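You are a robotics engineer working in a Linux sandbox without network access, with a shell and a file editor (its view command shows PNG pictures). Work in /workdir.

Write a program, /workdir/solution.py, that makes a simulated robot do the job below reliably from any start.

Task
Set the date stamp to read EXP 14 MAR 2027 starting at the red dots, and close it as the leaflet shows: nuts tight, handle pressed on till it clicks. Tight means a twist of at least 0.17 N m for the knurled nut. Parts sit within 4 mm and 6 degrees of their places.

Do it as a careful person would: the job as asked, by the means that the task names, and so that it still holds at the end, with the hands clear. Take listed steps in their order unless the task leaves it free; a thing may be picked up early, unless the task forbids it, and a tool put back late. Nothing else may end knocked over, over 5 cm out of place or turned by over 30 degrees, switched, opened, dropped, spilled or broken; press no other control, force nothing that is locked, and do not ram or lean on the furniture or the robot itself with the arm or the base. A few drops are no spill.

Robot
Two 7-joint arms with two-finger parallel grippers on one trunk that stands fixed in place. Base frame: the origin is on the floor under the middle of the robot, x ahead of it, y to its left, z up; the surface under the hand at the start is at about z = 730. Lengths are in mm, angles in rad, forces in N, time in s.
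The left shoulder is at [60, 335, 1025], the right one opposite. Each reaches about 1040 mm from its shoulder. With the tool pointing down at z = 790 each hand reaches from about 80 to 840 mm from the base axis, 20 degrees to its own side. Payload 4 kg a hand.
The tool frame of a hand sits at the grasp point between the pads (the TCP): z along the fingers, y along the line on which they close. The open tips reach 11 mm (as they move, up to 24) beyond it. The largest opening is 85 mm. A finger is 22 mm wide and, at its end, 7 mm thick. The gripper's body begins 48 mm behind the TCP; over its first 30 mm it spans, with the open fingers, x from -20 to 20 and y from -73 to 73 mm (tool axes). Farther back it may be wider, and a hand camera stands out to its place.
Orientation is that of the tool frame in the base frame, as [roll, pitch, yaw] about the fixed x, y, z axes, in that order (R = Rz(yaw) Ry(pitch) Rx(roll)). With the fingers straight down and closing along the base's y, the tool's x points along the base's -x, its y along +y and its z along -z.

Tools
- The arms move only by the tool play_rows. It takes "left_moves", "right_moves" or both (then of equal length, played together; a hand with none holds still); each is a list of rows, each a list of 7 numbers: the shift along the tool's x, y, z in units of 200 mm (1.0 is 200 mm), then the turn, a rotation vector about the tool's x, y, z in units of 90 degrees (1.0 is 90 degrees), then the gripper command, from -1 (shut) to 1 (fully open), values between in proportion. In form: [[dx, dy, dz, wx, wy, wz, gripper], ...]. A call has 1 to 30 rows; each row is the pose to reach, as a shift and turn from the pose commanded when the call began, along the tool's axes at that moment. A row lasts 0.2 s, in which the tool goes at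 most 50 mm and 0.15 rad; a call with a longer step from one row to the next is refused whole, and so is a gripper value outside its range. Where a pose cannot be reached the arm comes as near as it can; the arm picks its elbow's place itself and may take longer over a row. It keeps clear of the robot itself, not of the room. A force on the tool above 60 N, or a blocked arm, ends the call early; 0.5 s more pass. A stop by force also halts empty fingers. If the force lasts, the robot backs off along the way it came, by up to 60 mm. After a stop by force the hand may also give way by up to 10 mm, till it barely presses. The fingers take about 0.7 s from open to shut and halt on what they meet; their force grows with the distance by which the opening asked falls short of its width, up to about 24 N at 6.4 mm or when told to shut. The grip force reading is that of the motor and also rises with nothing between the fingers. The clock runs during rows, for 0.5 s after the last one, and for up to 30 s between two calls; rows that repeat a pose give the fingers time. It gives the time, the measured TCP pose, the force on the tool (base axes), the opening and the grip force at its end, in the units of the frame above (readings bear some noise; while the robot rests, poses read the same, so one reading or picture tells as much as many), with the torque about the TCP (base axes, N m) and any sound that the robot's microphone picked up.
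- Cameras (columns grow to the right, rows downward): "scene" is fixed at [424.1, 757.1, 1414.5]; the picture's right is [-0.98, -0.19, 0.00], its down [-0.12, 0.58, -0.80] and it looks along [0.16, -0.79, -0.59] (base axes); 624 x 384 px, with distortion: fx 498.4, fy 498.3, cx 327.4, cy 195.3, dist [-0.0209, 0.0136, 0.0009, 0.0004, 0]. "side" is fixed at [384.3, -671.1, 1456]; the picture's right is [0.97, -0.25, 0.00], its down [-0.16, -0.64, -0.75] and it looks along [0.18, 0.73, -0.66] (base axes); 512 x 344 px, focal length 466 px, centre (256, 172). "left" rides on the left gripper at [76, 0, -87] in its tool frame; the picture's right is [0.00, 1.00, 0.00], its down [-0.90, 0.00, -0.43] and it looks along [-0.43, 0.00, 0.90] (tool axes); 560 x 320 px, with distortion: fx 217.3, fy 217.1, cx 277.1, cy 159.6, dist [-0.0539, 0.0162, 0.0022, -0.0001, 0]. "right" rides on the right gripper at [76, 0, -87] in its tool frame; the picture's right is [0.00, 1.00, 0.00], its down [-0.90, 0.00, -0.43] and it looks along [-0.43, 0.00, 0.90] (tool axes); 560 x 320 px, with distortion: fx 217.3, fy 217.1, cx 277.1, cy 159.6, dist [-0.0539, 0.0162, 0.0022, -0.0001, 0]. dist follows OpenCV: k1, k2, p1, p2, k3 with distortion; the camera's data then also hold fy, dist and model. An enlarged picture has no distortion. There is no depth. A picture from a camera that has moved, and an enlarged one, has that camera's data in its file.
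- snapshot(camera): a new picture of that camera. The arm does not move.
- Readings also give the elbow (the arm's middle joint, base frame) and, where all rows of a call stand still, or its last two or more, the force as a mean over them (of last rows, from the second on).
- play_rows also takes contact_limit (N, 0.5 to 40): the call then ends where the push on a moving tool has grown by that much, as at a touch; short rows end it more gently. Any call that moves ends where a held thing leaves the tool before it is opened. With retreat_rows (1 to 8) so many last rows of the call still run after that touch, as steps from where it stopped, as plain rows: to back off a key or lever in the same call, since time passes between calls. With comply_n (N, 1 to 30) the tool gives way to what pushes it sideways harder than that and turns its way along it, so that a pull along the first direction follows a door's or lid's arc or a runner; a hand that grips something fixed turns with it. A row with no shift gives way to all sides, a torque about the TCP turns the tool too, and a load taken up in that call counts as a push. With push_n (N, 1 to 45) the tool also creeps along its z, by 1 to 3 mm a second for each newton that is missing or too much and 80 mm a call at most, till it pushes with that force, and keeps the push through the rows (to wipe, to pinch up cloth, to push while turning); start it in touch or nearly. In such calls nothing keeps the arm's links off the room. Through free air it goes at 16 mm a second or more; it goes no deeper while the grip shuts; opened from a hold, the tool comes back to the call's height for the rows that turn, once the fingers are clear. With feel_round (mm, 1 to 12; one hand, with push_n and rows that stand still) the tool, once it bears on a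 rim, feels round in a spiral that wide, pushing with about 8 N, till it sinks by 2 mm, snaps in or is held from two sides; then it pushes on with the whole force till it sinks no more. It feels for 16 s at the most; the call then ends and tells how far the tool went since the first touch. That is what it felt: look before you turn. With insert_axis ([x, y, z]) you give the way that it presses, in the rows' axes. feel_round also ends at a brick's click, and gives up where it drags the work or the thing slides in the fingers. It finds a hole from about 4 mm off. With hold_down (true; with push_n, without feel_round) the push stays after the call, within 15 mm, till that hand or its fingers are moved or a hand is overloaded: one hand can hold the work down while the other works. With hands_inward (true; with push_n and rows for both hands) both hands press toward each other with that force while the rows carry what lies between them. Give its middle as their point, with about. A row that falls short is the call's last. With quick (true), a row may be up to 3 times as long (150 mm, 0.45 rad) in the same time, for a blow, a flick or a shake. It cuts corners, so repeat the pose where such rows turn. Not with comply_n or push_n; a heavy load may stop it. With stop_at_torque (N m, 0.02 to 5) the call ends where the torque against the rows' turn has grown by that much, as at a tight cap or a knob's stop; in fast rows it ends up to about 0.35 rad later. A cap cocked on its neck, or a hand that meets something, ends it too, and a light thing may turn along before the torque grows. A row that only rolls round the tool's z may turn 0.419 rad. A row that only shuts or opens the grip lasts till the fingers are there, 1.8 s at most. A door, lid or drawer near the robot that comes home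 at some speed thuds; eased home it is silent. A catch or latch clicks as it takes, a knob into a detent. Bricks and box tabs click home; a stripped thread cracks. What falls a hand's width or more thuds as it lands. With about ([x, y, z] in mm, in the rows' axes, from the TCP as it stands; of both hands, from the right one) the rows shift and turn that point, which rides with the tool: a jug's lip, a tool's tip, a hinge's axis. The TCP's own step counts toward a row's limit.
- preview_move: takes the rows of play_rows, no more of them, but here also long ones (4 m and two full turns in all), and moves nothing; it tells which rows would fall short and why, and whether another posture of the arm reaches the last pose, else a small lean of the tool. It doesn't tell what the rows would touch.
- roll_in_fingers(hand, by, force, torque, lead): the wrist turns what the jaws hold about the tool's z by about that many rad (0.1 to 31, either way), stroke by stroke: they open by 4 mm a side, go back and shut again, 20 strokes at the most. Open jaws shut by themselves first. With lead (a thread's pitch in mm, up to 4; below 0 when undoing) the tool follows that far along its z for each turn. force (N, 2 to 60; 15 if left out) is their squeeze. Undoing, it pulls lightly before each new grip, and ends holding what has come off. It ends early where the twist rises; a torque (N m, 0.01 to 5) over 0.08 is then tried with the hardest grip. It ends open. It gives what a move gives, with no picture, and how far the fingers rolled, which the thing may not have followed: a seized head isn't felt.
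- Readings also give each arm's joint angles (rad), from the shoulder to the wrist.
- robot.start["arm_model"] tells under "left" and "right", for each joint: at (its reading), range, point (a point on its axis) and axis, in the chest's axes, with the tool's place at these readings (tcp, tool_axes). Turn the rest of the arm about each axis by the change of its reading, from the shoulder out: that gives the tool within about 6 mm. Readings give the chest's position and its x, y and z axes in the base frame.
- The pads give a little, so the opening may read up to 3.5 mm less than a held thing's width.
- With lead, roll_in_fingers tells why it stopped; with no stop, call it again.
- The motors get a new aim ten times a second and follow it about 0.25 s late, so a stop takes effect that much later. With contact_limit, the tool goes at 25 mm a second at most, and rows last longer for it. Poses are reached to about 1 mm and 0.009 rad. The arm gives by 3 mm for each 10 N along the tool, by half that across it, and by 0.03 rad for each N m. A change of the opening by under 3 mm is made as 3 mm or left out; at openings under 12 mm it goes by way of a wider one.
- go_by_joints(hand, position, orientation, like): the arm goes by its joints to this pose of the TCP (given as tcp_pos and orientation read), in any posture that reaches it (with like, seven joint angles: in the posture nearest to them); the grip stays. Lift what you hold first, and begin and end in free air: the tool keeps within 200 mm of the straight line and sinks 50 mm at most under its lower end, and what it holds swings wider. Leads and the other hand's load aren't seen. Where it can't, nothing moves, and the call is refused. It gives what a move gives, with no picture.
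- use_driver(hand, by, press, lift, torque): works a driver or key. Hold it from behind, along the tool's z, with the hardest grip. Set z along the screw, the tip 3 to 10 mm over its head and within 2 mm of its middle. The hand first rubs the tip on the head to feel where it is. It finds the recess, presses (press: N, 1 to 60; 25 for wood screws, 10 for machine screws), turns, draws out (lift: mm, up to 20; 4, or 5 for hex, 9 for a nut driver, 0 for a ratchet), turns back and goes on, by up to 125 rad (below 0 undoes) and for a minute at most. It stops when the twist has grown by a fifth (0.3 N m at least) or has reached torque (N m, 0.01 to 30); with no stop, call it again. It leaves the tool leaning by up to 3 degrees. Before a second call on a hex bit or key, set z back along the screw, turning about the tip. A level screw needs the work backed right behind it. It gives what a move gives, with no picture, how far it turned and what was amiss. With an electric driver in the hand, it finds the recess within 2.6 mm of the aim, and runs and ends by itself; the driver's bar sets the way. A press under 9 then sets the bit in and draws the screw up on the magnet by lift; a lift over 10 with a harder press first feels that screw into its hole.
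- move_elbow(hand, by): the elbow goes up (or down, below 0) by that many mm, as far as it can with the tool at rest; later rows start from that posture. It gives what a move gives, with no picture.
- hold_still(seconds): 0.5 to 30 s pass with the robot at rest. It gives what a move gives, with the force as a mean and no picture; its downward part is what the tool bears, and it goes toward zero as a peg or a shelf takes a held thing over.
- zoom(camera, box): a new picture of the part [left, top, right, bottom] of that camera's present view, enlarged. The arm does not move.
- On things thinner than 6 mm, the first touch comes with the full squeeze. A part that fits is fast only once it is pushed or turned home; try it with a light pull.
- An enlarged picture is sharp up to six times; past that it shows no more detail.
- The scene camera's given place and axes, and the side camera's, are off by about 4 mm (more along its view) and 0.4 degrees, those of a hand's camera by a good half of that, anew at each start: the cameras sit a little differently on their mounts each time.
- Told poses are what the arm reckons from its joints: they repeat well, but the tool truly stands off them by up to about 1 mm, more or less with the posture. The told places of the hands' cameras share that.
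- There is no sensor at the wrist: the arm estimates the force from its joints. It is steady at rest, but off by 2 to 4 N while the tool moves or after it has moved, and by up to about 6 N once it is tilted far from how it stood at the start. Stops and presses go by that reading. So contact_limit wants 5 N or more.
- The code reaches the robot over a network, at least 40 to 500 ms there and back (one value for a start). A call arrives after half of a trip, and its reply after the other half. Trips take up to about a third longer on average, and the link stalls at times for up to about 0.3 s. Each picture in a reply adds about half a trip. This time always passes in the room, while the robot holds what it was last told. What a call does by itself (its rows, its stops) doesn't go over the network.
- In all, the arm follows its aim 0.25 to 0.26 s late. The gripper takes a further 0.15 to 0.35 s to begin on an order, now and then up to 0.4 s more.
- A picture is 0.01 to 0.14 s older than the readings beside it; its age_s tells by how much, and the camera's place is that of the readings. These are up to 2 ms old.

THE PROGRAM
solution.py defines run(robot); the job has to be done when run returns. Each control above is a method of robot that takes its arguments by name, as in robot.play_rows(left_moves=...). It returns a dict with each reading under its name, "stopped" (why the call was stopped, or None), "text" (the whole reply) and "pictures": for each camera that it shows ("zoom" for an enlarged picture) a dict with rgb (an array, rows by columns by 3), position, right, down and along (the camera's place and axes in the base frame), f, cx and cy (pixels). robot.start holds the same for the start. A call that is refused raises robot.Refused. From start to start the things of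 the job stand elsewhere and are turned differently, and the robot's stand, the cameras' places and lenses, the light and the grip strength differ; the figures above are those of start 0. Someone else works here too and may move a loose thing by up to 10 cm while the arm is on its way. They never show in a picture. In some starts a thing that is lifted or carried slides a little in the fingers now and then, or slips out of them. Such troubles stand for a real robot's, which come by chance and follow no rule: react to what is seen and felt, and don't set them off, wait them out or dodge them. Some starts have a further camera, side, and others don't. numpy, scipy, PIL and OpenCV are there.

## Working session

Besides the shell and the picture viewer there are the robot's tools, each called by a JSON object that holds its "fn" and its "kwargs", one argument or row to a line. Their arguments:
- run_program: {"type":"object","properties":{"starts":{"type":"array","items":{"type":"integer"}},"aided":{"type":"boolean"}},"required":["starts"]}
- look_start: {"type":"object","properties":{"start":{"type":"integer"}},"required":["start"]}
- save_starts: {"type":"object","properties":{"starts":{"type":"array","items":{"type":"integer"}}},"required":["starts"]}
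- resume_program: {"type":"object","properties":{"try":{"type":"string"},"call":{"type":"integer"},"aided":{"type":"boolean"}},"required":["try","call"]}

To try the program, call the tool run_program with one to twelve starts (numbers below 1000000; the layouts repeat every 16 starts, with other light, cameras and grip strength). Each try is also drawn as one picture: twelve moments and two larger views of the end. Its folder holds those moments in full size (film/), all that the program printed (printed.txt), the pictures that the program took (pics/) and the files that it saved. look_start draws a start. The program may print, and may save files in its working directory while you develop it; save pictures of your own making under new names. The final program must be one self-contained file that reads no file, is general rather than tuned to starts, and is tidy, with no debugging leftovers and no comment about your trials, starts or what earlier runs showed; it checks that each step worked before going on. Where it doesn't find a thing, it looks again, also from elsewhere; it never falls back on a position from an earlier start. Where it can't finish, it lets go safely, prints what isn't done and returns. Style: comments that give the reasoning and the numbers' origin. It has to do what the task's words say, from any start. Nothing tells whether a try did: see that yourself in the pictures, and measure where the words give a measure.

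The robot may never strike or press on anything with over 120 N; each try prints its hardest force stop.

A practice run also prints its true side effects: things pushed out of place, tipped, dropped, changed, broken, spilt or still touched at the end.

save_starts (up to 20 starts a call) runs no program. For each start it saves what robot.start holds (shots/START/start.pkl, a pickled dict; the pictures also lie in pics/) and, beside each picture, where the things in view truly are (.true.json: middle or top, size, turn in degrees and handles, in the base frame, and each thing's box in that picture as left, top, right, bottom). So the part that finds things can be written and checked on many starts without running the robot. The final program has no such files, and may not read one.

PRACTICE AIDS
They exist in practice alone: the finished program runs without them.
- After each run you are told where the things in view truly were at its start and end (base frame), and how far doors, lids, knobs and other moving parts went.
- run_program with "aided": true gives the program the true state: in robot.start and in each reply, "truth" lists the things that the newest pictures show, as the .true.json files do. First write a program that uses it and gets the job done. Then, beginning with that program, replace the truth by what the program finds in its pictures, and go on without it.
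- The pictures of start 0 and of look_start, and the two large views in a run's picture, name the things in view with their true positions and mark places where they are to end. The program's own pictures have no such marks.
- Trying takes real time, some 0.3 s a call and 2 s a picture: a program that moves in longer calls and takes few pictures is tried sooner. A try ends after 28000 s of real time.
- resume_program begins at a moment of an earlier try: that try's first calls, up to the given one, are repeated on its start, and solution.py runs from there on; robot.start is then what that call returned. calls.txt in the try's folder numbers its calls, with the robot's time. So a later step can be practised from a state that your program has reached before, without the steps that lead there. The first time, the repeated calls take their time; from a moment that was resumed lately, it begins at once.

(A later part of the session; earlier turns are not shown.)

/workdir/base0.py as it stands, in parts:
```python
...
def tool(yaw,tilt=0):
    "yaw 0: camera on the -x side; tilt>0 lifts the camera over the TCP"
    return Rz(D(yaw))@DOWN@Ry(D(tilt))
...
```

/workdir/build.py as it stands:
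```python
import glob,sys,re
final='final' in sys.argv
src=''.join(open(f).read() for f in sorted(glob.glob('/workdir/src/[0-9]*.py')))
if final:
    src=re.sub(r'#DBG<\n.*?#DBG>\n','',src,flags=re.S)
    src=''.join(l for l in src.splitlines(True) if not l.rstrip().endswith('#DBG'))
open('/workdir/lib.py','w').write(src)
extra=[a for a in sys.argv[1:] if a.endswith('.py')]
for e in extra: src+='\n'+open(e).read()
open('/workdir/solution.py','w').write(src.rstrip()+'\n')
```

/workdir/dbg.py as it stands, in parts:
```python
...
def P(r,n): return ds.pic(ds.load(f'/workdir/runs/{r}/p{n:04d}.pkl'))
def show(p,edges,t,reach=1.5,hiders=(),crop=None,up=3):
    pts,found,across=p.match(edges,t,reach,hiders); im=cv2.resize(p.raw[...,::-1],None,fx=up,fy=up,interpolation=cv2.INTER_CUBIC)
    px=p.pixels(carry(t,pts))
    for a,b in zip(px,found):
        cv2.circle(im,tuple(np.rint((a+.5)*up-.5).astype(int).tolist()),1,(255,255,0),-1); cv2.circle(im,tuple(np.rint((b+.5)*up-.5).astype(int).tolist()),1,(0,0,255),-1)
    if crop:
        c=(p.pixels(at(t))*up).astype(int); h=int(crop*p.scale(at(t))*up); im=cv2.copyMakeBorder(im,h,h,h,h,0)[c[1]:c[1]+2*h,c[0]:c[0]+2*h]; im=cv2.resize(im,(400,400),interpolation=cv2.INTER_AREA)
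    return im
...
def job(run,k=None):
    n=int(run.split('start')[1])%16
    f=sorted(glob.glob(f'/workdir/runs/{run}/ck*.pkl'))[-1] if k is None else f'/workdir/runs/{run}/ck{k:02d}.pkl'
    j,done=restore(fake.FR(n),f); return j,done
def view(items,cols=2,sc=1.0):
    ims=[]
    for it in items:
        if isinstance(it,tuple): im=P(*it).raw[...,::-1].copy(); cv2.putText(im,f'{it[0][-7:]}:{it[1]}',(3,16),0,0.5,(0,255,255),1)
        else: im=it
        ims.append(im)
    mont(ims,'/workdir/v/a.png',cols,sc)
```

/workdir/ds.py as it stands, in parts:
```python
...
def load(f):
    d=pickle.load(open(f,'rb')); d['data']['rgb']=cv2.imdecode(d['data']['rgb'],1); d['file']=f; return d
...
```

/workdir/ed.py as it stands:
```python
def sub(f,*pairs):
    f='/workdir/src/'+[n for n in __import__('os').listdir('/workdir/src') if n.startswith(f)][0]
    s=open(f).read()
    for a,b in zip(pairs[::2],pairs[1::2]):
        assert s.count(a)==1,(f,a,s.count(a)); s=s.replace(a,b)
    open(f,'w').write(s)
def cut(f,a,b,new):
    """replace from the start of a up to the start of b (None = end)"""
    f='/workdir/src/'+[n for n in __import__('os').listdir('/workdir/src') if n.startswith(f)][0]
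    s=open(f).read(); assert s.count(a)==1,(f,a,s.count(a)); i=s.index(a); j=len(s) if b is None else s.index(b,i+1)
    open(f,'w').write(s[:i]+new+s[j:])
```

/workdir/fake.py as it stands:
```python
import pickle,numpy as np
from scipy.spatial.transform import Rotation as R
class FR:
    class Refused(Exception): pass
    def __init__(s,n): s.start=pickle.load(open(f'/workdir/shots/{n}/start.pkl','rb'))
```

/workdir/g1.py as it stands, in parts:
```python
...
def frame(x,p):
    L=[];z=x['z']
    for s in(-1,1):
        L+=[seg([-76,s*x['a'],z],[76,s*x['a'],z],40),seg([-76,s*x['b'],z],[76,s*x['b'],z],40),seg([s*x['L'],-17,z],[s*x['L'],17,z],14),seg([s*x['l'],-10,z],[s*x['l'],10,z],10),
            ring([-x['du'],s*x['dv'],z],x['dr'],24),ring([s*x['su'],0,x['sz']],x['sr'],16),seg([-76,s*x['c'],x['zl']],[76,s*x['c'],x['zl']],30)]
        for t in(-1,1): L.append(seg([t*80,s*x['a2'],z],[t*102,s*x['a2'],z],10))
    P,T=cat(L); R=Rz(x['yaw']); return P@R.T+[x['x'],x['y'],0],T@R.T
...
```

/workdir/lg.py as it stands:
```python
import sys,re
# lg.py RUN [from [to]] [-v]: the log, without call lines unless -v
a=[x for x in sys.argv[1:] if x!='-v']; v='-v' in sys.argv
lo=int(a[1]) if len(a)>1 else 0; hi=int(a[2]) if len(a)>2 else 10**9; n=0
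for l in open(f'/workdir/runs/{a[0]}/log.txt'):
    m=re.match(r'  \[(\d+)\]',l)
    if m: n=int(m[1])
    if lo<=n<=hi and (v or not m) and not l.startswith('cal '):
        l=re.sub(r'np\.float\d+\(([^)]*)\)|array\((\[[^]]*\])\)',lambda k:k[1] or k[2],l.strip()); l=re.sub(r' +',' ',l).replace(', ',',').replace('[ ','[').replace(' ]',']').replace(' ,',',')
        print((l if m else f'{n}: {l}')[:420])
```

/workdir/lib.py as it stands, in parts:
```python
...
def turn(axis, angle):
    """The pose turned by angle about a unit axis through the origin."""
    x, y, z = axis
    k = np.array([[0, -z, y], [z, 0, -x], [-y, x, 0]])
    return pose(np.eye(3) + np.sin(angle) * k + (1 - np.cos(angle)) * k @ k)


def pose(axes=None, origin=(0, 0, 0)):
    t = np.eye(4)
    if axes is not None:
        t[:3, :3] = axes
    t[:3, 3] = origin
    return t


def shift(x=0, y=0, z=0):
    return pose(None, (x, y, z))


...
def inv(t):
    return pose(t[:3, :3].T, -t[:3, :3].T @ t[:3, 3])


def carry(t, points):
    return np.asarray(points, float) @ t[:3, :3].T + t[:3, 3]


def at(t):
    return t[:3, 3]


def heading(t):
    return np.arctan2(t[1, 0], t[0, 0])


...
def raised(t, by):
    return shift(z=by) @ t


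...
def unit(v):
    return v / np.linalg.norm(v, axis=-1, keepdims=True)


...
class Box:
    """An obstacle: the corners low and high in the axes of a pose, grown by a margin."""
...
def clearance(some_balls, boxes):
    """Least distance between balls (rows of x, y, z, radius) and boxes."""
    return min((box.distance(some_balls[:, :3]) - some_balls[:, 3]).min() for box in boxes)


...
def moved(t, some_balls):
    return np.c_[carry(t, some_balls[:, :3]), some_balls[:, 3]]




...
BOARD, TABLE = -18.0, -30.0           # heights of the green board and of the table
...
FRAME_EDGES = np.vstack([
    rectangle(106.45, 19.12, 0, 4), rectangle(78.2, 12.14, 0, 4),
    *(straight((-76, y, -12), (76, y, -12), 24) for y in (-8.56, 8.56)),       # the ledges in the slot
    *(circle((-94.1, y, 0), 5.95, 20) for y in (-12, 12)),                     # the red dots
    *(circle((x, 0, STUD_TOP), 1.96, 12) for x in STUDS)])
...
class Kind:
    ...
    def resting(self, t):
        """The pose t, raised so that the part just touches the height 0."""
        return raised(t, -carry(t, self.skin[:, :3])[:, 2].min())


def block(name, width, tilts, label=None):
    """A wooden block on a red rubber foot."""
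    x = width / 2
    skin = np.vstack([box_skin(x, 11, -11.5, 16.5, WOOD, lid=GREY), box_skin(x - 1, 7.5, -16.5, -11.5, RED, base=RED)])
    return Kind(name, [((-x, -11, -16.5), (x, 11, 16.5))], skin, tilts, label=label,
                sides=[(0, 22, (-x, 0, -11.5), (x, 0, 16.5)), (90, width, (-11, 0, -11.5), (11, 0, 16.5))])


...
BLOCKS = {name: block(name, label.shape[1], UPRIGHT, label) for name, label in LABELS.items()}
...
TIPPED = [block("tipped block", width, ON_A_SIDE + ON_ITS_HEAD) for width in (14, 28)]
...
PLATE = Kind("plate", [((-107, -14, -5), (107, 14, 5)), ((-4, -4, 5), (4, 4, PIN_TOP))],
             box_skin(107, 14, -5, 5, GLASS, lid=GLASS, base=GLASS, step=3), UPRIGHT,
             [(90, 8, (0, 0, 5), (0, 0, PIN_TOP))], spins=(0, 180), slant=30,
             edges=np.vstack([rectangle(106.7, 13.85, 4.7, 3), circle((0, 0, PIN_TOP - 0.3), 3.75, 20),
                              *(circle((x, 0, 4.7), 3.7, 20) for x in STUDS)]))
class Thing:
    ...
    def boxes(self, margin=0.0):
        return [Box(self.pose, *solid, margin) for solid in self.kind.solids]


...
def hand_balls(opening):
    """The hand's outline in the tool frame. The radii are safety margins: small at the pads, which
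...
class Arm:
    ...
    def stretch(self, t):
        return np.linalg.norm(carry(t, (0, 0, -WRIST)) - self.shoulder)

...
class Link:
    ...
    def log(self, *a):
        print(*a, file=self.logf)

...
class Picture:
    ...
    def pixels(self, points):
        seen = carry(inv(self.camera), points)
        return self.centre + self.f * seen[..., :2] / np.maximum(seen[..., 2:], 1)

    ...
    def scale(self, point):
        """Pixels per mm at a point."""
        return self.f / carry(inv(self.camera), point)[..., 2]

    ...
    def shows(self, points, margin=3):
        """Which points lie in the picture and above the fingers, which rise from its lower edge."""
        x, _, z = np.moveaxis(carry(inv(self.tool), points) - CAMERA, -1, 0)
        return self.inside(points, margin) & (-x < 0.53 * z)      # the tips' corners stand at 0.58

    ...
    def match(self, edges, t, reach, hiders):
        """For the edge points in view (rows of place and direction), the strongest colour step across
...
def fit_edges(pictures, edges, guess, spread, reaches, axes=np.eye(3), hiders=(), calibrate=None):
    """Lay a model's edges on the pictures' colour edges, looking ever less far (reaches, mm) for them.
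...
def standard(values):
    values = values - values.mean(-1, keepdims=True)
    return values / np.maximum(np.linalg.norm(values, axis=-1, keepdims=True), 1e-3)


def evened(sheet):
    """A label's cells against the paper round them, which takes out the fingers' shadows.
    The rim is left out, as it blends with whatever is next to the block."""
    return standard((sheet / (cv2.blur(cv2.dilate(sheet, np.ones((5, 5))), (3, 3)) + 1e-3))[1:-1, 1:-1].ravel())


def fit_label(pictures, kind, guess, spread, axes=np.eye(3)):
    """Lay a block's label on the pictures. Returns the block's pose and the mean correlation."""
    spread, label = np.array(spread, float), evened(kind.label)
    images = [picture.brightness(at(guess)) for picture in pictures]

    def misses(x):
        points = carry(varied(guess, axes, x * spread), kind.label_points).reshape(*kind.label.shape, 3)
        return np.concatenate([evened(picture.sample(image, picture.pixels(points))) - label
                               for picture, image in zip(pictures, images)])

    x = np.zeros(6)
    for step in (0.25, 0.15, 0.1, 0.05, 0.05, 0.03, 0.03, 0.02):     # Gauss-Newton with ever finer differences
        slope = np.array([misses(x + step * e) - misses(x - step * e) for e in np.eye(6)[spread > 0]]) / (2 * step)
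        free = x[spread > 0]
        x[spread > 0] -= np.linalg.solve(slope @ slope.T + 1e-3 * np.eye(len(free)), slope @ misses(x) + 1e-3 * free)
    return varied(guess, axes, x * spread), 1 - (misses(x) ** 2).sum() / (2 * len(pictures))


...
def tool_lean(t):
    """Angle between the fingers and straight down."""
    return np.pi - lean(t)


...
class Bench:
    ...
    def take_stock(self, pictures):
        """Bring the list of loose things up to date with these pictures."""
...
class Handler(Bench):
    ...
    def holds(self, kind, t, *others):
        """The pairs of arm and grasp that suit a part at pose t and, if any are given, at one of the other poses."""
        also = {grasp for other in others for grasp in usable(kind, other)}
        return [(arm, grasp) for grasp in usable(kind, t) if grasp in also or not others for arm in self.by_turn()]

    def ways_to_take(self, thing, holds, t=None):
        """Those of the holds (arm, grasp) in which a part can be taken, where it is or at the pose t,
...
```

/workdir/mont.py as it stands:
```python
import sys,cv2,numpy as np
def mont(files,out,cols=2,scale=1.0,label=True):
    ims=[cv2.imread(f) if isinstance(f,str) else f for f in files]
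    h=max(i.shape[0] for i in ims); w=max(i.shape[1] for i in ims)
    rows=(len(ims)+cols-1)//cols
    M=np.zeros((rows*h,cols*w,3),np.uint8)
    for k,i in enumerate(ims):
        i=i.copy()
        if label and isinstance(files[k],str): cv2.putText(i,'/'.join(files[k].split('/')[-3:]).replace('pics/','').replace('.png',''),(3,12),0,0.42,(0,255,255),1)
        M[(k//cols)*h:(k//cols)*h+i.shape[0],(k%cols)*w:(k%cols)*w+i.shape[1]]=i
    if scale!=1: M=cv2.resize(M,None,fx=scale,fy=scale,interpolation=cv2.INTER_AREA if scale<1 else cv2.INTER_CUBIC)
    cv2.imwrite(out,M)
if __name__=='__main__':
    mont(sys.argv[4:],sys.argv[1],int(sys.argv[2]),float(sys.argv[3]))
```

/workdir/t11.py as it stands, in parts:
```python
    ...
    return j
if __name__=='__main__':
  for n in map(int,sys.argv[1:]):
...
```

```bash
cd /workdir; python3 lg.py 018_start3 275 302 | cut -c1-250; python3 lg.py 018_start12 76 100 | cut -c1-250 | head -8; for s in 3 4 12 0 8 2; do python3 lg.py 018_start$s | grep -e check | cut -d' ' -f3 | tr '\n' ' '; echo; done
```

```text
276: seat [0.61 -0.08 0.7]
277: slid [0.71 -0.38 0.9]
280: check ([0.17,-0.36,0.68],0.99)
280: == done 8 at call 280
282: stock wedge[642,-83,757]/0:0.98
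282: pick wedge right [641.6 -82.7 756.9] [638.4 -78.2 783.4] [-54. 0.] 38.0 [5.5 0. 26.5]
285: seen None
285: MISSED the wedge has moved
297: stock MAY[742,-96,759]/0:0.99 5[542,-85,759]/0:0.98 wedge[706,-110,757]/0:0.48 plate[601,123,748]/0:0.61
299: stock MAY[742,-96,759]/0:0.98 wedge[705,-109,757]/0:0.97
299: pick wedge right [704.6 -109.2 756.9] [704.6 -109.2 783.4] [32. 0.] 30.0 [-0. -0. 26.5]
302: seen ([0.15,0.33,0.],0.18,1.0)
76: seen None
76: MISSED the EXP has moved
88: stock MAR[651,-123,759]/0:0.97 MAY[790,-145,759]/0:0.98 EXP[603,-57,759]/0:0.97 5[590,-134,759]/0:0.97 3[865,-55,759]/0:0.98 wedge[837,-102,756]/0:0.25 plate[626,91,747]/0:0.70
90: stock MAR[651,-124,759]/0:0.99 EXP[604,-58,759]/0:0.99
90: pick EXP right [603.7 -57.6 758.5] [603.7 -57.6 787.5] [145. 0.] 38.0 [-0. 0. 29.]
93: seen ([-0.92,0.31,0.],-0.07,0.99)
96: seen ([-0.02,0.34,0.],-0.09,0.97)
([-1.23,-1.34,-0.18],0.99) ([0.16,-0.66,-0.22],0.99) ([0.87,-0.7,-0.44],0.99) ([-0.06,-0.75,-0.44],0.99) ([0.21,-0.06,0.25],0.99) ([0.25,-0.26,0.65],0.99) ([0.23,-0.6,0.47],0.99) ([0.17,-0.36,0.68],0.99) ([-0.08,0.59,1.07],0.91) 
([1.28,-0.13,0.8],0.99) ([0.52,0.58,-0.05],0.99) ([-0.06,0.61,0.03],0.99) ([0.02,0.33,0.16],0.99) ([-0.15,-0.25,-0.07],0.99) ([0.34,-0.62,-0.36],0.99) ([0.11,-0.35,-0.87],0.99) ([1.12,-0.56,-0.24],0.99) ([0.39,-0.38,0.6],0.99) 
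([-0.29,1.39,0.8],0.99) ([-0.21,-0.29,0.41],0.99) ([0.34,0.1,0.19],0.99) ([0.29,0.31,0.27],0.99) ([2.09,-0.59,-0.23],0.99) ([0.48,-0.46,-0.15],0.99) 
([0.46,0.3,1.11],0.99) ([0.98,1.45,-0.04],0.99) ([0.38,1.03,0.33],0.99) ([0.47,1.56,-0.29],0.99) ([0.45,1.8,-0.66],0.99) 
([-0.13,1.01,0.03],0.99) ([0.84,0.5,0.12],0.99) 
([-0.4,-0.01,0.69],0.99) ([0.3,-0.55,0.32],0.99) ([-0.29,-1.04,0.02],0.99) ([0.08,0.27,0.35],0.99) ([0.53,-0.77,-0.65],0.99) ([0.06,0.36,-0.18],0.99) 
```

```bash
cd /workdir; cat > t15.py <<'E'
from dbg import *
import re,pickle
def pairs(run):
    out=[];cur=None;last=None;seen=0
    for l in open(f'runs/{run}/log.txt'):
        m=re.match(r'  \[(\d+)\] picture',l)
        if m:
            last=int(m[1])
            if cur and seen==2 and cur['ref'] is None: cur['ref']=last
        if l.startswith('pick '):
            v=[np.array(x.split(),float) for x in re.findall(r'\[([^]]*)\]',l)]
            cur=dict(run=run,name=l.split()[1],pos=v[0],ref=None); seen=0
        if l.startswith('seen'):
            seen+=1
            if 'None' not in l: cur['pos']=cur['pos']+np.array(re.findall(r'\[([^]]*)\]',l)[0].replace(',',' ').split(),float)
        if l.startswith('held') and cur and cur['ref']: out.append(dict(cur,held=last))
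    return out
if __name__=='__main__':
  res=[]
  for run in ['015_start3','015_start5']+[f'018_start{k}' for k in (3,4,12,0,8,2)]:
    for c in pairs(run):
        if c['name'] not in BLOCKS: continue
        k=BLOCKS[c['name']]; a,b=P(run,c['ref']),P(run,c['held'])
        g,m=max((fit_label([a],k,shift(*c['pos'])@turn(Z,heading(a.tool)+q*np.pi/2),(1,1,0,0,0,0.03)) for q in range(4)),key=lambda f:f[1])
        row=[]
        for p in (a,b):
            ax=np.c_[unit(np.cross(p.tool[:3,1],Z)),p.tool[:3,1],Z]; gg=p.tool@inv(a.tool)@g
            t0,m0=fit_label([p],k,gg,(1,.25,0,0,0,0),ax)
            t,m=fit_label([p],k,t0,(1,.25,1,0,0,0),ax)
            row+=[*((at(t0)-at(gg))@ax)[[0]],m0,*((at(t)-at(gg))@ax)[[0,2]],m]
        res.append(dict(c,g=g,row=row))
        print(run[-7:],c['name'],c['held'],round(np.degrees(tool_lean(a.tool))),np.round(row,2))
  pickle.dump(res,open('pairs.pkl','wb'))
E
python3 t15.py
```

```text
_start3 EXP 84 4 [ 0.    0.95  0.45 -0.67  0.96  0.87  0.86  1.85 -1.42  0.87]
_start3 1 106 0 [-0.01  0.95  0.65 -0.9   0.95  0.01  0.85  2.06 -2.84  0.88]
_start3 4 128 0 [-0.01  0.93  1.93 -2.62  0.95  0.07  0.85  1.97 -2.52  0.88]
_start3 MAR 150 0 [ 0.    0.94  0.76 -0.98  0.94 -0.16  0.84  1.   -1.49  0.86]
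_start3 2 174 0 [ 0.    0.96  0.35 -0.48  0.96 -0.49  0.9   0.6  -1.49  0.91]
_start3 0 196 1 [-0.    0.94  0.12 -0.17  0.94 -0.65  0.84  2.11 -3.78  0.87]
_start3 2 220 0 [-0.    0.94  0.53 -0.74  0.94 -0.77  0.81  0.2  -1.36  0.82]
_start3 7 243 1 [ 0.01  0.95  0.52 -0.68  0.96  0.22  0.88  0.12  0.15  0.88]
_start5 EXP 86 0 [-0.    0.94  0.74 -1.04  0.95 -0.24  0.94  0.5  -1.06  0.94]
_start5 EXP 104 0 [ 0.    0.93  0.45 -0.61  0.94  0.41  0.9   1.03 -0.83  0.91]
_start5 1 127 0 [-0.    0.94  0.85 -1.21  0.95  0.72  0.91  2.03 -1.86  0.92]
_start5 4 149 0 [ 0.    0.94  1.32 -1.87  0.95  0.16  0.89  1.61 -2.05  0.9 ]
_start3 EXP 84 4 [ 0.    0.96  0.58 -0.91  0.96 -1.07  0.77  1.26 -3.73  0.85]
_start3 EXP 105 0 [-0.    0.87 -0.11  0.13  0.87  0.04  0.86  0.1  -0.08  0.86]
_start3 1 129 0 [ 0.01  0.93  0.55 -0.76  0.94  0.25  0.86  1.73 -2.01  0.87]
_start3 4 152 0 [-0.    0.93  1.75 -2.41  0.95 -0.4   0.85  1.69 -2.89  0.88]
_start3 MAR 176 0 [-0.    0.94  0.76 -0.99  0.94  0.11  0.85  1.34 -1.6   0.86]
_start3 2 200 0 [-0.    0.97  0.17 -0.24  0.97  0.18  0.91  1.01 -1.06  0.91]
_start3 0 223 0 [-0.    0.94  0.44 -0.61  0.94 -0.44  0.85  1.87 -3.13  0.87]
_start3 2 247 0 [-0.    0.94  0.78 -1.08  0.94 -0.14  0.82  0.8  -1.25  0.82]
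_start3 7 270 0 [ 0.    0.96  0.71 -0.95  0.96  0.04  0.88 -0.24  0.4   0.88]
_start4 EXP 85 10 [ 0.    0.91  0.09 -0.2   0.91 -1.1   0.83 -0.   -2.12  0.85]
_start4 1 108 0 [-0.    0.97  0.63 -0.89  0.97 -0.11  0.9   1.06 -1.66  0.9 ]
_start4 4 131 0 [-0.01  0.89  1.36 -1.95  0.9   0.21  0.89  0.78 -0.82  0.9 ]
_start4 4 148 0 [-0.01  0.88  0.48 -0.69  0.88  0.1   0.88  1.59 -2.11  0.9 ]
_start4 MAR 172 0 [ 0.    0.91  0.36 -0.49  0.91 -1.05  0.87 -0.14 -1.24  0.88]
_start4 2 195 0 [-0.    0.97  0.58 -0.85  0.97 -0.17  0.89  1.2  -1.91  0.9 ]
_start4 0 219 0 [ 0.01  0.89  1.66 -2.26  0.91  0.36  0.85  2.16 -2.5   0.88]
_start4 2 241 10 [-0.    0.88  0.59 -0.98  0.89  0.41  0.9   1.53 -1.82  0.91]
_start4 2 258 0 [-0.01  0.97  0.82 -1.14  0.98  0.12  0.86  1.84 -2.46  0.88]
_start4 7 282 0 [-0.01  0.89  1.09 -1.54  0.89 -0.55  0.91  0.29 -1.16  0.92]
start12 EXP 101 0 [ 0.    0.91  0.08 -0.11  0.91 -0.1   0.9   0.43 -0.7   0.9 ]
start12 1 125 0 [ 0.01  0.89  1.12 -1.56  0.9  -0.52  0.89  1.2  -2.42  0.9 ]
start12 4 149 0 [ 0.01  0.91  0.7  -1.01  0.92 -0.65  0.88  1.21 -2.61  0.9 ]
start12 MAR 173 0 [-0.    0.97  0.12 -0.16  0.97 -0.6   0.84  0.45 -1.43  0.85]
start12 2 196 0 [-0.    0.92  0.61 -0.89  0.93  0.16  0.83  1.07 -1.31  0.84]
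start12 0 219 0 [-0.    0.9   0.78 -1.1   0.9   0.12  0.84  0.57 -0.66  0.84]
_start0 EXP 87 20 [-0.    0.92  0.01 -0.03  0.92 -0.31  0.86  0.27 -1.96  0.87]
_start0 1 110 0 [-0.    0.96 -0.28  0.34  0.96 -0.19  0.9  -0.07 -0.15  0.9 ]
_start0 1 129 0 [-0.    0.96  0.83 -1.14  0.97 -0.38  0.87  1.19 -2.19  0.9 ]
_start0 4 153 0 [-0.    0.96  1.06 -1.3   0.97  0.56  0.91  0.51  0.06  0.91]
_start0 4 171 0 [ 0.    0.97  0.62 -0.87  0.98 -0.14  0.89  1.38 -2.09  0.91]
_start0 MAR 194 0 [-0.    0.78  2.2  -2.85  0.83  0.37  0.87  1.86 -1.91  0.89]
_start0 2 217 0 [ 0.01  0.9   1.25 -1.78  0.91 -0.39  0.89  1.11 -2.1   0.91]
_start8 EXP 86 10 [-0.    0.91  0.54 -1.06  0.91  0.31  0.8   1.61 -2.61  0.83]
_start8 1 111 0 [ 0.    0.94  1.02 -1.44  0.95  0.08  0.91  1.57 -2.1   0.93]
_start2 EXP 92 10 [-0.01  0.94  0.69 -0.61  0.94  0.23  0.9   1.19 -0.84  0.9 ]
_start2 1 116 0 [ 0.01  0.96  0.51 -0.67  0.96 -0.6   0.91  0.17 -1.02  0.92]
_start2 4 140 0 [ 0.01  0.91  1.61 -2.14  0.92  0.12  0.89  1.14 -1.36  0.9 ]
_start2 MAR 163 0 [-0.    0.94  0.34 -0.44  0.94  0.84  0.89  1.6  -0.98  0.9 ]
_start2 2 186 0 [ 0.    0.97  0.69 -0.95  0.97 -0.39  0.92  0.7  -1.45  0.93]
_start2 0 211 0 [-0.    0.85  1.85 -2.49  0.87  0.58  0.8   1.83 -1.73  0.81]
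```

```bash
cd /workdir; cat > t16.py <<'E'
from dbg import *
import pickle,sys
res=pickle.load(open('pairs.pkl','rb'))
pics=[(P(c['run'],c['ref']),P(c['run'],c['held'])) for c in res]
old=lib.evened
def v_close(k,crop,rows=None):
    def f(s):
        paper=cv2.morphologyEx(s,cv2.MORPH_CLOSE,np.ones((k,k)))
        r=s/(paper+1e-3); c=crop
        return standard(r[(rows or c):-(rows or c),c:-c].ravel())
    return f
def v_rows(s):
    s=s[1:-1,1:-1]
    paper=cv2.morphologyEx(s,cv2.MORPH_CLOSE,np.ones((5,5)),borderType=cv2.BORDER_REPLICATE)
    return standard((s/(paper+1e-3)).ravel())
def v_rows2(s):
    s=s[1:-1,1:-1]
    paper=cv2.blur(cv2.morphologyEx(s,cv2.MORPH_CLOSE,np.ones((5,5)),borderType=cv2.BORDER_REPLICATE),(3,1))
    return standard((s/(paper+1e-3)).ravel())
for name,f in dict(old=old,close5=v_close(5,1),close4=v_close(5,2),rows=v_rows,rows2=v_rows2).items():
    lib.evened=f; R=[]
    for c,(a,b) in zip(res,pics):
        k=BLOCKS[c['name']]; row=[]
        for p in (a,b):
            ax=np.c_[unit(np.cross(p.tool[:3,1],Z)),p.tool[:3,1],Z]; gg=p.tool@inv(a.tool)@c['g']
            t,m=fit_label([p],k,gg,(1,.25,1,0,0,0),ax)
            row+=[*((at(t)-at(gg))@ax)[[0,2]],m]
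        R.append(row)
    R=np.array(R); slid=R[12]; R=np.delete(R,12,0)
    print(name,'mean',R.mean(0),'sd',R.std(0),'minmatch',R[:,[2,5]].min(0),'diff z',(R[:,4]-R[:,1]).mean().round(2),(R[:,4]-R[:,1]).std().round(2),'slid',slid[3:])
E
python3 t16.py
```

```text
old mean [ 0.73 -1.01  0.93  1.13 -1.68  0.88] sd [0.53 0.72 0.03 0.71 0.87 0.03] minmatch [0.83 0.81] diff z -0.67 0.89 slid [ 1.11 -3.5   0.85]
close5 mean [ 0.51 -0.64  0.97  0.4  -0.55  0.96] sd [0.41 0.59 0.01 0.74 0.87 0.02] minmatch [0.92 0.9 ] diff z 0.09 0.67 slid [ 0.84 -3.09  0.96]
close4 mean [ 0.37 -0.44  0.98  0.13 -0.17  0.97] sd [0.46 0.65 0.01 0.68 0.77 0.02] minmatch [0.92 0.91] diff z 0.28 0.7 slid [ 0.71 -2.87  0.98]
rows mean [ 0.6  -0.78  0.96  0.46 -0.63  0.95] sd [0.45 0.63 0.02 0.72 0.85 0.02] minmatch [0.88 0.9 ] diff z 0.14 0.72 slid [ 0.96 -3.28  0.93]
rows2 mean [ 0.53 -0.7   0.96  0.42 -0.57  0.95] sd [0.43 0.6  0.02 0.72 0.83 0.02] minmatch [0.89 0.91] diff z 0.13 0.67 slid [ 0.99 -3.31  0.93]
```

```bash
cd /workdir; sed -i 's/^for name,f in dict(.*/for name,f in dict(c521=v_close(5,1,2),c512=v_close(5,2,1),c422=v_close(4,2,2),c722=v_close(7,2,2),c322=v_close(3,2,2)).items():/' t16.py; python3 t16.py; cat t9.py
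```

```text
c521 mean [ 0.37 -0.45  0.98  0.17 -0.23  0.97] sd [0.44 0.64 0.01 0.72 0.8  0.02] minmatch [0.93 0.91] diff z 0.22 0.61 slid [ 0.73 -2.92  0.98]
c512 mean [ 0.45 -0.56  0.97  0.35 -0.48  0.96] sd [0.38 0.55 0.01 0.7  0.81 0.02] minmatch [0.93 0.9 ] diff z 0.08 0.76 slid [ 1.02 -3.38  0.97]
c422 mean [ 0.5  -0.7   0.95  0.11 -0.22  0.9 ] sd [0.46 0.61 0.04 0.89 1.   0.06] minmatch [0.83 0.7 ] diff z 0.48 1.06 slid [ 1.26 -3.79  0.87]
c722 mean [ 0.39 -0.48  0.97  0.12 -0.14  0.96] sd [0.46 0.69 0.02 0.73 0.82 0.02] minmatch [0.89 0.91] diff z 0.34 0.79 slid [ 0.66 -2.8   0.96]
c322 mean [ 0.21 -0.24  0.97 -0.13  0.22  0.97] sd [0.57 0.77 0.02 0.73 0.81 0.02] minmatch [0.91 0.92] diff z 0.45 0.71 slid [ 0.83 -3.07  0.98]
from ds import *; from lib import *
import time,sys
NM={'expiry':'EXP','march':'MAR','may':'MAY','zero':'0','one':'1','two':'2','three':'3','four':'4','five':'5','seven':'7','wedge':'wedge','nut':'nut','handle':'handle','plate':'plate'}
def name(t): return ([NM[n] for n in NM if n in t['name'].split()]+[None])[0]
def setup(r):
    arms={h:FA(h) for h in('left','right')}; P=[pic(d,arms[d['hand']]) for d in __import__("ds").run(r)]
    F=find_frame(P[1],760); F0=F
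    for h in ('right','left'):
        Q=[p for p in P if p.arm.name==h and p.shows(at(F),10) and p.scale(at(F))>1.2]
        if Q: F,q=fit_edges(Q,FRAME_EDGES,F,(3,3,0,0,0,.03),(5,3,2,1,1,.7),calibrate=arms[h])
    return P,F,F0
if __name__=='__main__':
  for r in (sys.argv[1:] or RUNS):
    P,F,F0=setup(r); t0=time.time()
    S=[p for p in P[4:16] if p.scale(at(F)*0+p.point(p.size/2,760))<2]
    TH=find_things(S,F,[])
    print(r,at(F0).round(),at(F).round(1),len(S),round(time.time()-t0,1),'s')
    T=[t for t in truth(r) if name(t)]; ok=[]
    TH=[th for th in TH if th.kind.name not in ("3","5","MAY")]; T=[t for t in T if name(t) not in ("3","5","MAY")]
    for th in TH:
        t=min(T,key=lambda t:np.linalg.norm(at(th.pose)[:2]-t['centre'][:2])); d=at(th.pose)-t['centre']
        if th.kind is PLATE: d[2]+=10
        dy=np.degrees(wrap(heading(th.pose)-rad(t['yaw']))); 
        if th.kind in(PLATE,WEDGE): dy=(dy+90)%180-90
        if th.kind in(NUT,HANDLE): dy=0
        good=name(t)==th.kind.name and np.linalg.norm(d)<8 and abs(dy)<4 and abs(np.degrees(lean(th.pose))-t['tilt'])<3
        t['seen']=1
        if good: ok.append(f'{th.kind.name}:{th.match:.2f}')
        else: print('    ?',th.kind.name,at(th.pose).round(),round(float(np.degrees(lean(th.pose)))),round(float(th.match),2),'nearest',name(t),d.round(),round(dy),t['tilt'])
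    print('   ',*ok,'MISSED',[name(t) for t in T if 'seen' not in t])
```

```bash
cd /workdir; python3 - <<'E'
from ed import *
cut('45','def evened','def fit_label','''def evened(sheet):
    """A label's cells against the paper round them, which takes out the fingers' shadows.
    The rim is left out, as it blends with whatever is next to the block."""
    paper = cv2.morphologyEx(sheet, cv2.MORPH_CLOSE, np.ones((5, 5)))
    return standard((sheet / (paper + 1e-3))[2:-2, 1:-1].ravel())


''')
E
python3 build.py; python3 t9.py 2>&1 | cut -c1-220; python3 -c "
from dbg import *
view([('018_start8',124),('018_start2',224),('018_start2',234),('018_start12',232)])"; python3 -c "
import json
for n in (2,8):
  for c in ('scene','side','left','right'):
    for t in json.load(open(f'/workdir/shots/{n}/pics/000_{c}.true.json'))['things']:
      if t.get('tilt',0)>5 and 'block' in t['name']: print(n,t)" | sort -u | cut -c1-400
```

```text
010_start2 [694.  27. 760.] [692.7  24.3 760. ] 12 5.0 s
    ? wedge [ 493. -223.  744.] 0 0.25 nearest wedge [ -3.  -4. -12.] -11 0
    ? tipped block [720. 340. 741.] 90 0.41 nearest 2 [-0.  3. -4.] 7 51
    7:0.98 1:0.97 2:0.98 MAR:0.98 0:0.99 4:0.99 EXP:0.98 handle:0.68 nut:0.78 nut:0.77 plate:0.88 MISSED []
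010_start3 [574.  45. 760.] [573.8  43.7 760. ] 12 5.1 s
    ? nut [266. -68. 742.] 90 0.33 nearest 1 [-16.  -9. -16.] 0 0
    1:0.99 MAR:0.99 2:0.99 4:0.99 0:1.00 2:0.99 7:0.99 EXP:0.99 wedge:0.51 nut:0.39 nut:0.77 MISSED ['plate', 'handle']
011_start4 [577.  42. 760.] [574.9  43.8 760. ] 12 9.3 s
    1:0.98 7:0.99 4:0.99 MAR:0.98 2:0.99 0:1.00 EXP:0.99 wedge:0.49 nut:0.44 nut:0.71 MISSED ['2', 'plate', 'handle']
011_start5 [697. -25. 760.] [696.4 -24.  760. ] 12 3.7 s
    MAR:0.97 2:0.95 1:0.95 EXP:0.95 4:0.96 7:0.95 0:0.99 2:0.99 handle:0.66 wedge:0.52 nut:0.93 nut:0.76 plate:0.86 MISSED []
011_start6 [697.  72. 760.] [695.   73.3 760. ] 12 3.5 s
    7:0.99 2:0.98 0:1.00 1:0.98 4:0.98 MAR:0.99 EXP:0.98 2:0.98 handle:0.76 wedge:0.77 nut:0.79 nut:0.79 plate:0.87 MISSED []
011_start7 [694. -27. 760.] [695.  -26.5 760. ] 12 4.0 s
    MAR:0.99 7:0.99 4:0.99 1:0.99 2:0.99 EXP:0.99 0:1.00 2:0.99 handle:0.86 wedge:0.51 nut:0.72 nut:0.64 plate:0.84 MISSED []
011_start8 [696. -24. 760.] [696.3 -25.  760. ] 12 4.9 s
    ? tipped block [ 702. -367.  737.] 90 0.54 nearest 4 [-0.  1.  0.] 35 90
    1:0.99 2:0.99 7:0.99 MAR:0.99 0:1.00 EXP:0.99 2:0.99 handle:0.81 wedge:0.39 nut:0.77 nut:0.67 plate:0.84 MISSED []
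011_start10 [695.  30. 760.] [695.8  28.  760. ] 12 3.4 s
    ? wedge [565. -83. 756.] 0 0.61 nearest wedge [-0.  4.  0.] -6 0
    MAR:0.99 1:0.99 7:0.99 2:0.99 2:0.99 4:0.99 0:0.99 EXP:0.97 handle:0.83 nut:0.74 nut:0.73 plate:0.91 MISSED []
011_start12 [626.  -4. 760.] [626.1  -5.5 760. ] 12 14.3 s
    7:0.99 1:0.99 0:1.00 EXP:0.99 2:0.99 handle:0.76 nut:0.87 nut:0.72 MISSED ['4', 'MAR', '2', 'wedge', 'plate']
011_start13 [ 697. -125.  760.] [ 695.6 -125.2  760. ] 12 3.9 s
    ? 0 [ 511. -224.  758.] 0 1.0 nearest 0 [ 0. -2.  0.] 180 0
    EXP:0.99 1:0.99 MAR:0.99 7:0.99 2:0.99 4:0.99 2:0.99 handle:0.82 wedge:0.38 nut:0.90 nut:0.84 plate:0.92 MISSED []
2 {'name': 'figure two type block', 'centre': [720.0, 337.0, 745.0], 'size': [14.0, 22.0, 33.0], 'yaw': -90.0, 'tilt': 51, 'foot_top_z': [729.0, 761.0], 'box': [142, 240, 154, 253]}
2 {'name': 'figure two type block', 'centre': [720.0, 337.0, 745.0], 'size': [14.0, 22.0, 33.0], 'yaw': -90.0, 'tilt': 51, 'foot_top_z': [729.0, 761.0], 'box': [466, 217, 478, 227]}
2 {'name': 'figure two type block', 'centre': [720.0, 337.0, 745.0], 'size': [14.0, 22.0, 33.0], 'yaw': -90.0, 'tilt': 51, 'foot_top_z': [729.0, 761.0], 'box': [521, 207, 537, 224]}
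2 {'name': 'figure two type block', 'centre': [720.0, 337.0, 745.0], 'size': [14.0, 22.0, 33.0], 'yaw': -90.0, 'tilt': 51, 'foot_top_z': [729.0, 761.0]}
8 {'name': 'figure four type block', 'centre': [702.0, -368.0, 737.0], 'size': [14.0, 22.0, 33.0], 'yaw': -123.0, 'tilt': 90, 'foot_top_z': [730.0, 744.0], 'box': [-8, 198, 16, 210]}
8 {'name': 'figure four type block', 'centre': [702.0, -368.0, 737.0], 'size': [14.0, 22.0, 33.0], 'yaw': -123.0, 'tilt': 90, 'foot_top_z': [730.0, 744.0], 'box': [199, 206, 207, 219]}
8 {'name': 'figure four type block', 'centre': [702.0, -368.0, 737.0], 'size': [14.0, 22.0, 33.0], 'yaw': -123.0, 'tilt': 90, 'foot_top_z': [730.0, 744.0], 'box': [443, 333, 467, 357]}
8 {'name': 'figure four type block', 'centre': [702.0, -368.0, 737.0], 'size': [14.0, 22.0, 33.0], 'yaw': -123.0, 'tilt': 90, 'foot_top_z': [730.0, 744.0], 'box': [93, 166, 110, 179]}
```

View /workdir/v/a.png

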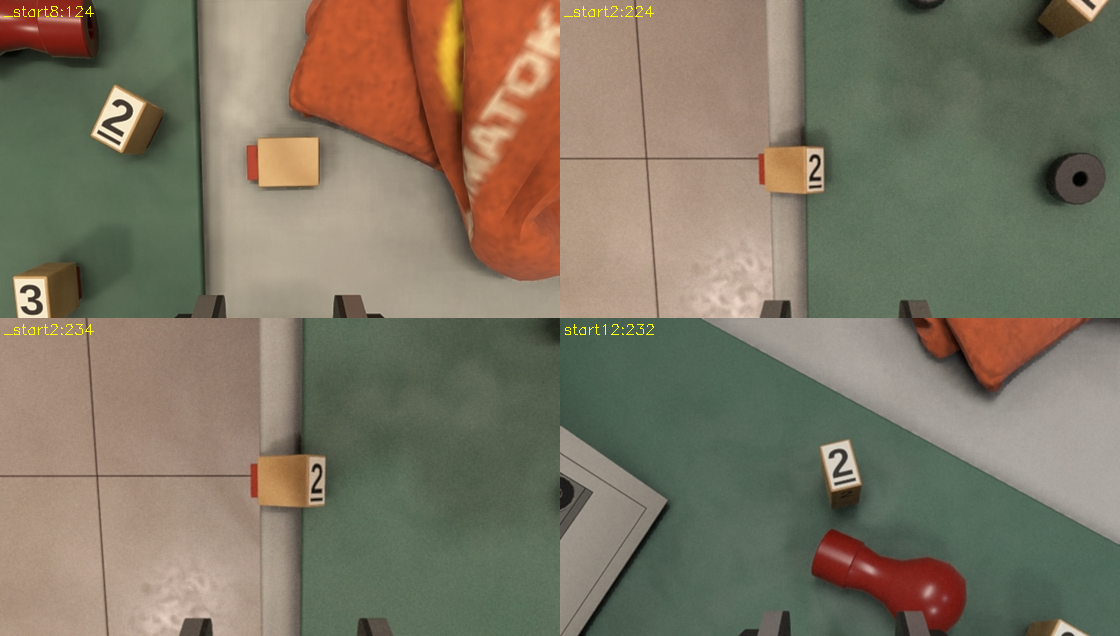

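```bash
cd /workdir; cat > t13.py <<'E'
from dbg import *
import time
j,done=job('018_start8')
for t in j.things: print(t.kind.name,at(t.pose).round().astype(int).tolist(),end='; ')
p=P('018_start8',124); j.take_stock([p])
th=[t for t in j.things if t.kind in TIPPED]; print(); print([(t.pose.round(2)) for t in th]); th=th[0]
kind=th.kind; rest=kind.resting(np.eye(4))
h=j.holds(kind,th.pose,rest); print('holds',len(h))
floor_=[Box(j.frame,(-700,-500,-200),(700,600,TABLE+1.5))]
for a,g in h[::2]:
    tool=th.pose@g.pose
    c=clearance(moved(tool,hand_balls(g.width)),floor_); c2=clearance(moved(rest@g.pose,hand_balls(g.width)),[Box(np.eye(4),(-500,-500,-100),(500,500,1.5))])
    if c>-3: print(g.width,round(np.degrees(tool_lean(tool))),round(np.degrees(heading(tool))),round(g.cover,2),round(c,1),round(c2,1),[round(a.stretch(raised(tool,50))) for a in j.arms])
print('any',len(list(j.ways_to_take(th,j.holds(kind,th.pose)))),'both',len(list(j.ways_to_take(th,h))))
E
python3 t13.py
```

```text
3 [645, -265, 760]; 2 [717, -305, 760]; 0 [515, -166, 760]; MAR [791, 160, 760]; 5 [564, 10, 760]; handle [757, -254, 759]; wedge [582, 69, 758]; nut [727, 180, 750]; nut [782, 260, 750]; tipped block [701, -367, 739]; plate [790, -25, 749]; MAY [555, -190, 760]; 2 [497, 254, 760]; 7 [579, 189, 760]; nut [450, 183, 738]; 
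[array([[  -0.  ,    1.  ,   -0.01,  701.23],
       [  -0.  ,   -0.01,   -1.  , -368.  ],
       [  -1.  ,    0.  ,    0.  ,  738.77],
       [   0.  ,    0.  ,    0.  ,    1.  ]])]
holds 56
22 45 89 0.74 -1.9 2.4 [1133, 692]
22 45 -91 0.74 -1.9 2.4 [1133, 692]
22 45 89 0.66 -1.9 10.1 [1139, 695]
22 45 -91 0.66 -1.9 10.1 [1139, 695]
22 45 89 0.5 -0.1 4.1 [1134, 692]
22 45 -91 0.5 -0.1 4.1 [1134, 692]
any 28 both 0
```

```bash
cd /workdir; python3 - <<'E'
from dbg import *
import glob
def crop(r,n,pt,h=32):
    p=P(r,n); c=p.pixels(np.array(pt,float)); s=int(h*p.scale(np.array(pt,float))); im=cv2.copyMakeBorder(p.raw[...,::-1],s,s,s,s,0); x,y=c.astype(int)
    return cv2.resize(im[y:y+2*s,x:x+2*s],(280,280),interpolation=cv2.INTER_CUBIC)
ims=[crop('018_start3',n,pt) for n,pt in ((282,(642,-83,757)),(302,(705,-109,757)),(316,(455,-115,757)),(319,(455,-115,757)))]
# the wedge of start 3 in the calibration views
for f in sorted(glob.glob('runs/018_start3/p00[0-6]*.pkl')):
    p=P('018_start3',int(f[-8:-4])); pt=np.array([641.,-83,757])
    if p.shows(pt,25) and tool_lean(p.tool)>0.5 and len(ims)<8: ims.append(crop('018_start3',p.n,pt))
p=P('011_start13',sorted(int(f[-8:-4]) for f in glob.glob('runs/011_start13/p0*.pkl'))[5])
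for f in sorted(glob.glob('runs/011_start13/p0*.pkl'))[4:16]:
    p=P('011_start13',int(f[-8:-4])); pt=np.array([511.,-224,775])
    if p.shows(pt,25) and len(ims)<12: ims.append(crop('011_start13',p.n,pt))
mont(ims,'v/a.png',4,1)
E
```

```text
(no output)
```

View /workdir/v/a.png

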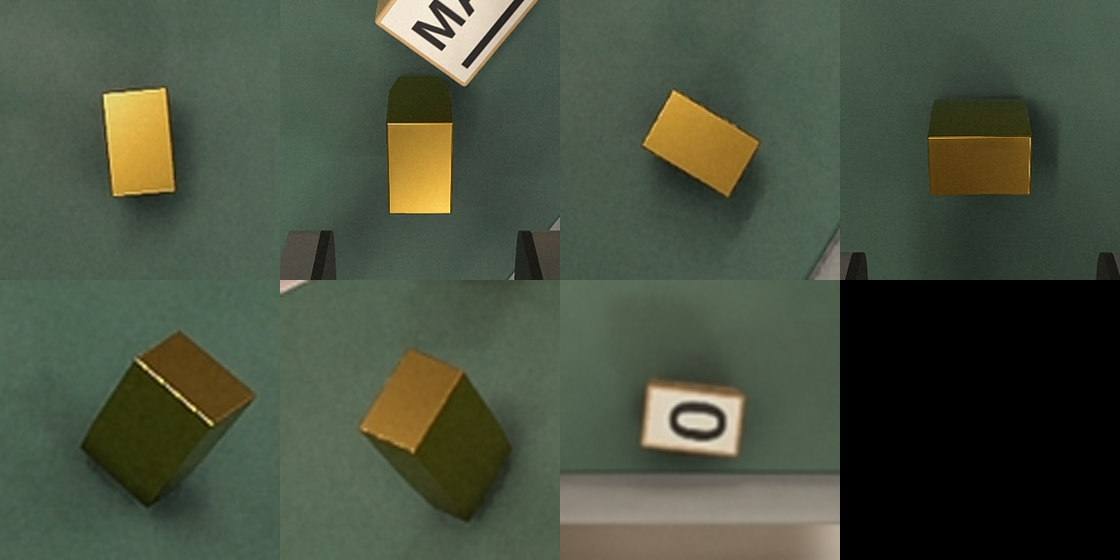

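```bash
cd /workdir; cat > t17.py <<'E'
from dbg import *
import re
ims=[]
for run in ('018_start3','018_start4'):
    j,_=job(run,10); last=None; ns=[]
    for l in open(f'runs/{run}/log.txt'):
        m=re.match(r'  \[(\d+)\] picture',l)
        if m: last=int(m[1])
        if l.startswith('local') and last>j.link.calls: ns.append(last)
    for n in ns:
        p=P(run,n); held=Box(p.tool,(-14,-14,10),(14,14,32 if n!=ns[-1] else 72))
        for hid in ([b for t in j.fitted for b in t.boxes()],[b for t in j.fitted if t.kind is not PLATE for b in t.boxes()]):
            f,s=fit_edges([p],FRAME_EDGES,j.frame,(1,1,0,0,0,0.003),(2,1.2,0.8),hiders=hid+[held])
            f2,s2=fit_edges([p],FRAME_EDGES,j.frame,(1,1,0,0,0,0.003),(3,2,1.2,0.8),hiders=hid+[held])
            print(run,n,(inv(j.frame)@f)[:2,3],round(s,2),(inv(j.frame)@f2)[:2,3],round(s2,2),len(p.match(FRAME_EDGES,f,1.5,hid+[held])[0]))
        ims.append(show(p,FRAME_EDGES,f,hiders=hid+[held],up=1))
mont(ims,'v/a.png',2,1)
E
python3 t17.py
```

```text
018_start3 375 [ 0.06 -0.07] 0.09 [ 0.06 -0.07] 0.09 58
018_start3 375 [ 0.14 -0.16] 0.17 [ 0.13 -0.16] 0.17 123
018_start3 424 [-0.16  0.07] 0.83 [-0.16  0.07] 0.83 36
018_start3 424 [-0.19  0.11] 0.64 [-0.19  0.11] 0.64 72
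018_start3 923 [ 0.   -0.09] 0.93 [ 0.   -0.09] 0.93 41
018_start3 923 [ 0.   -0.05] 0.53 [ 0.   -0.05] 0.54 125
018_start4 368 [-0.07  0.33] 0.61 [-0.07  0.32] 0.61 36
018_start4 368 [-0.28  0.42] 0.74 [-0.28  0.42] 0.76 108
018_start4 432 [ 0.06 -0.06] 0.03 [ 0.08 -0.05] 0.06 31
018_start4 432 [ 0.07 -0.1 ] 0.08 [ 0.07 -0.11] 0.08 64
018_start4 820 [-0.01 -0.04] 0.83 [-0.01 -0.04] 0.83 46
018_start4 820 [-0.01 -0.04] 0.6 [-0.01 -0.04] 0.6 129
```

View /workdir/v/a.png

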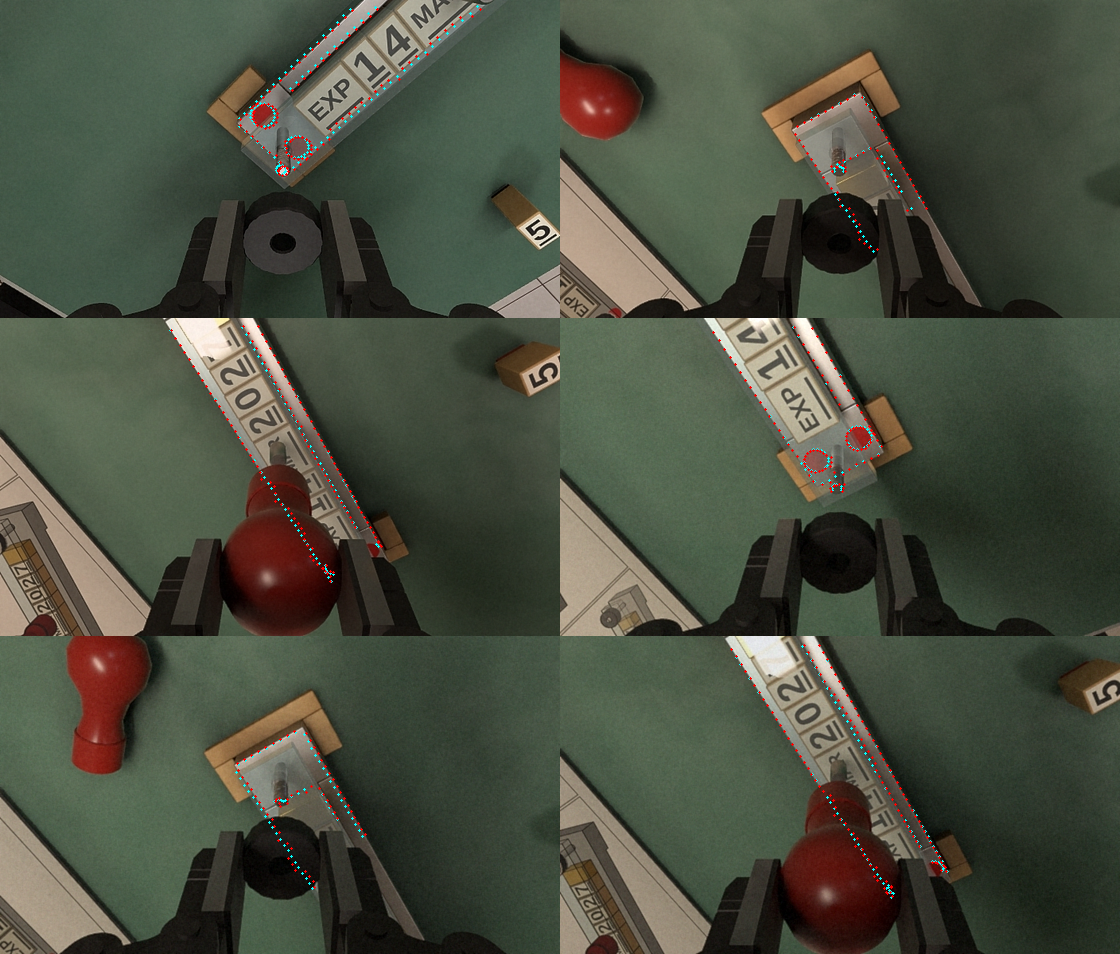

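```bash
cd /workdir; cat > t18.py <<'E'
from dbg import *
run='018_start3'; j,_=job(run,10); p=P(run,375)
hid=[b for t in j.fitted if t.kind is not PLATE for b in t.boxes()]
for dy in (-2,-1.5,-1,-.5,0,.5):
    t=j.frame@shift(0,dy,0); pts,found,across=p.match(FRAME_EDGES,t,2,hid); m=((p.pixels(carry(t,pts))-found)*across).sum(1)
    print(dy,np.mean(abs(m)<.45).round(2),np.percentile(abs(m),[10,30,50,70,90]), (np.arctan(m/.5)**2/16).sum().round(2))
ls=lib.least_squares
def spy(f,x,**k):
    r=ls(f,x,**k); print(r.x,r.nfev,r.status,round(r.cost,2),round((f(x)**2).sum()/2,2)); return r
lib.least_squares=spy
fit_edges([p],FRAME_EDGES,j.frame,(1,1,0,0,0,0.003),(2,1.2,0.8),hiders=hid)
E
python3 t18.py
```

```text
-2 0.28 [0.23 0.47 0.63 0.8  1.1 ] 5.59
-1.5 0.5 [0.16 0.3  0.45 0.61 2.34] 4.72
-1 0.4 [0.09 0.28 0.55 0.8  2.1 ] 5.2
-0.5 0.15 [0.34 0.6  0.85 0.98 1.99] 7.94
0 0.11 [0.4  0.95 1.24 1.45 2.47] 9.7
0.5 0.12 [0.39 1.26 1.71 1.92 2.09] 10.49
[ 0.48 -1.16  0.    0.    0.    0.23] 10 2 3.0 4.85
[ 0.44 -1.06  0.    0.    0.    0.22] 13 2 1.52 1.55
[ 0.1  -0.18  0.    0.    0.    0.04] 15 0 0.96 1.14
```

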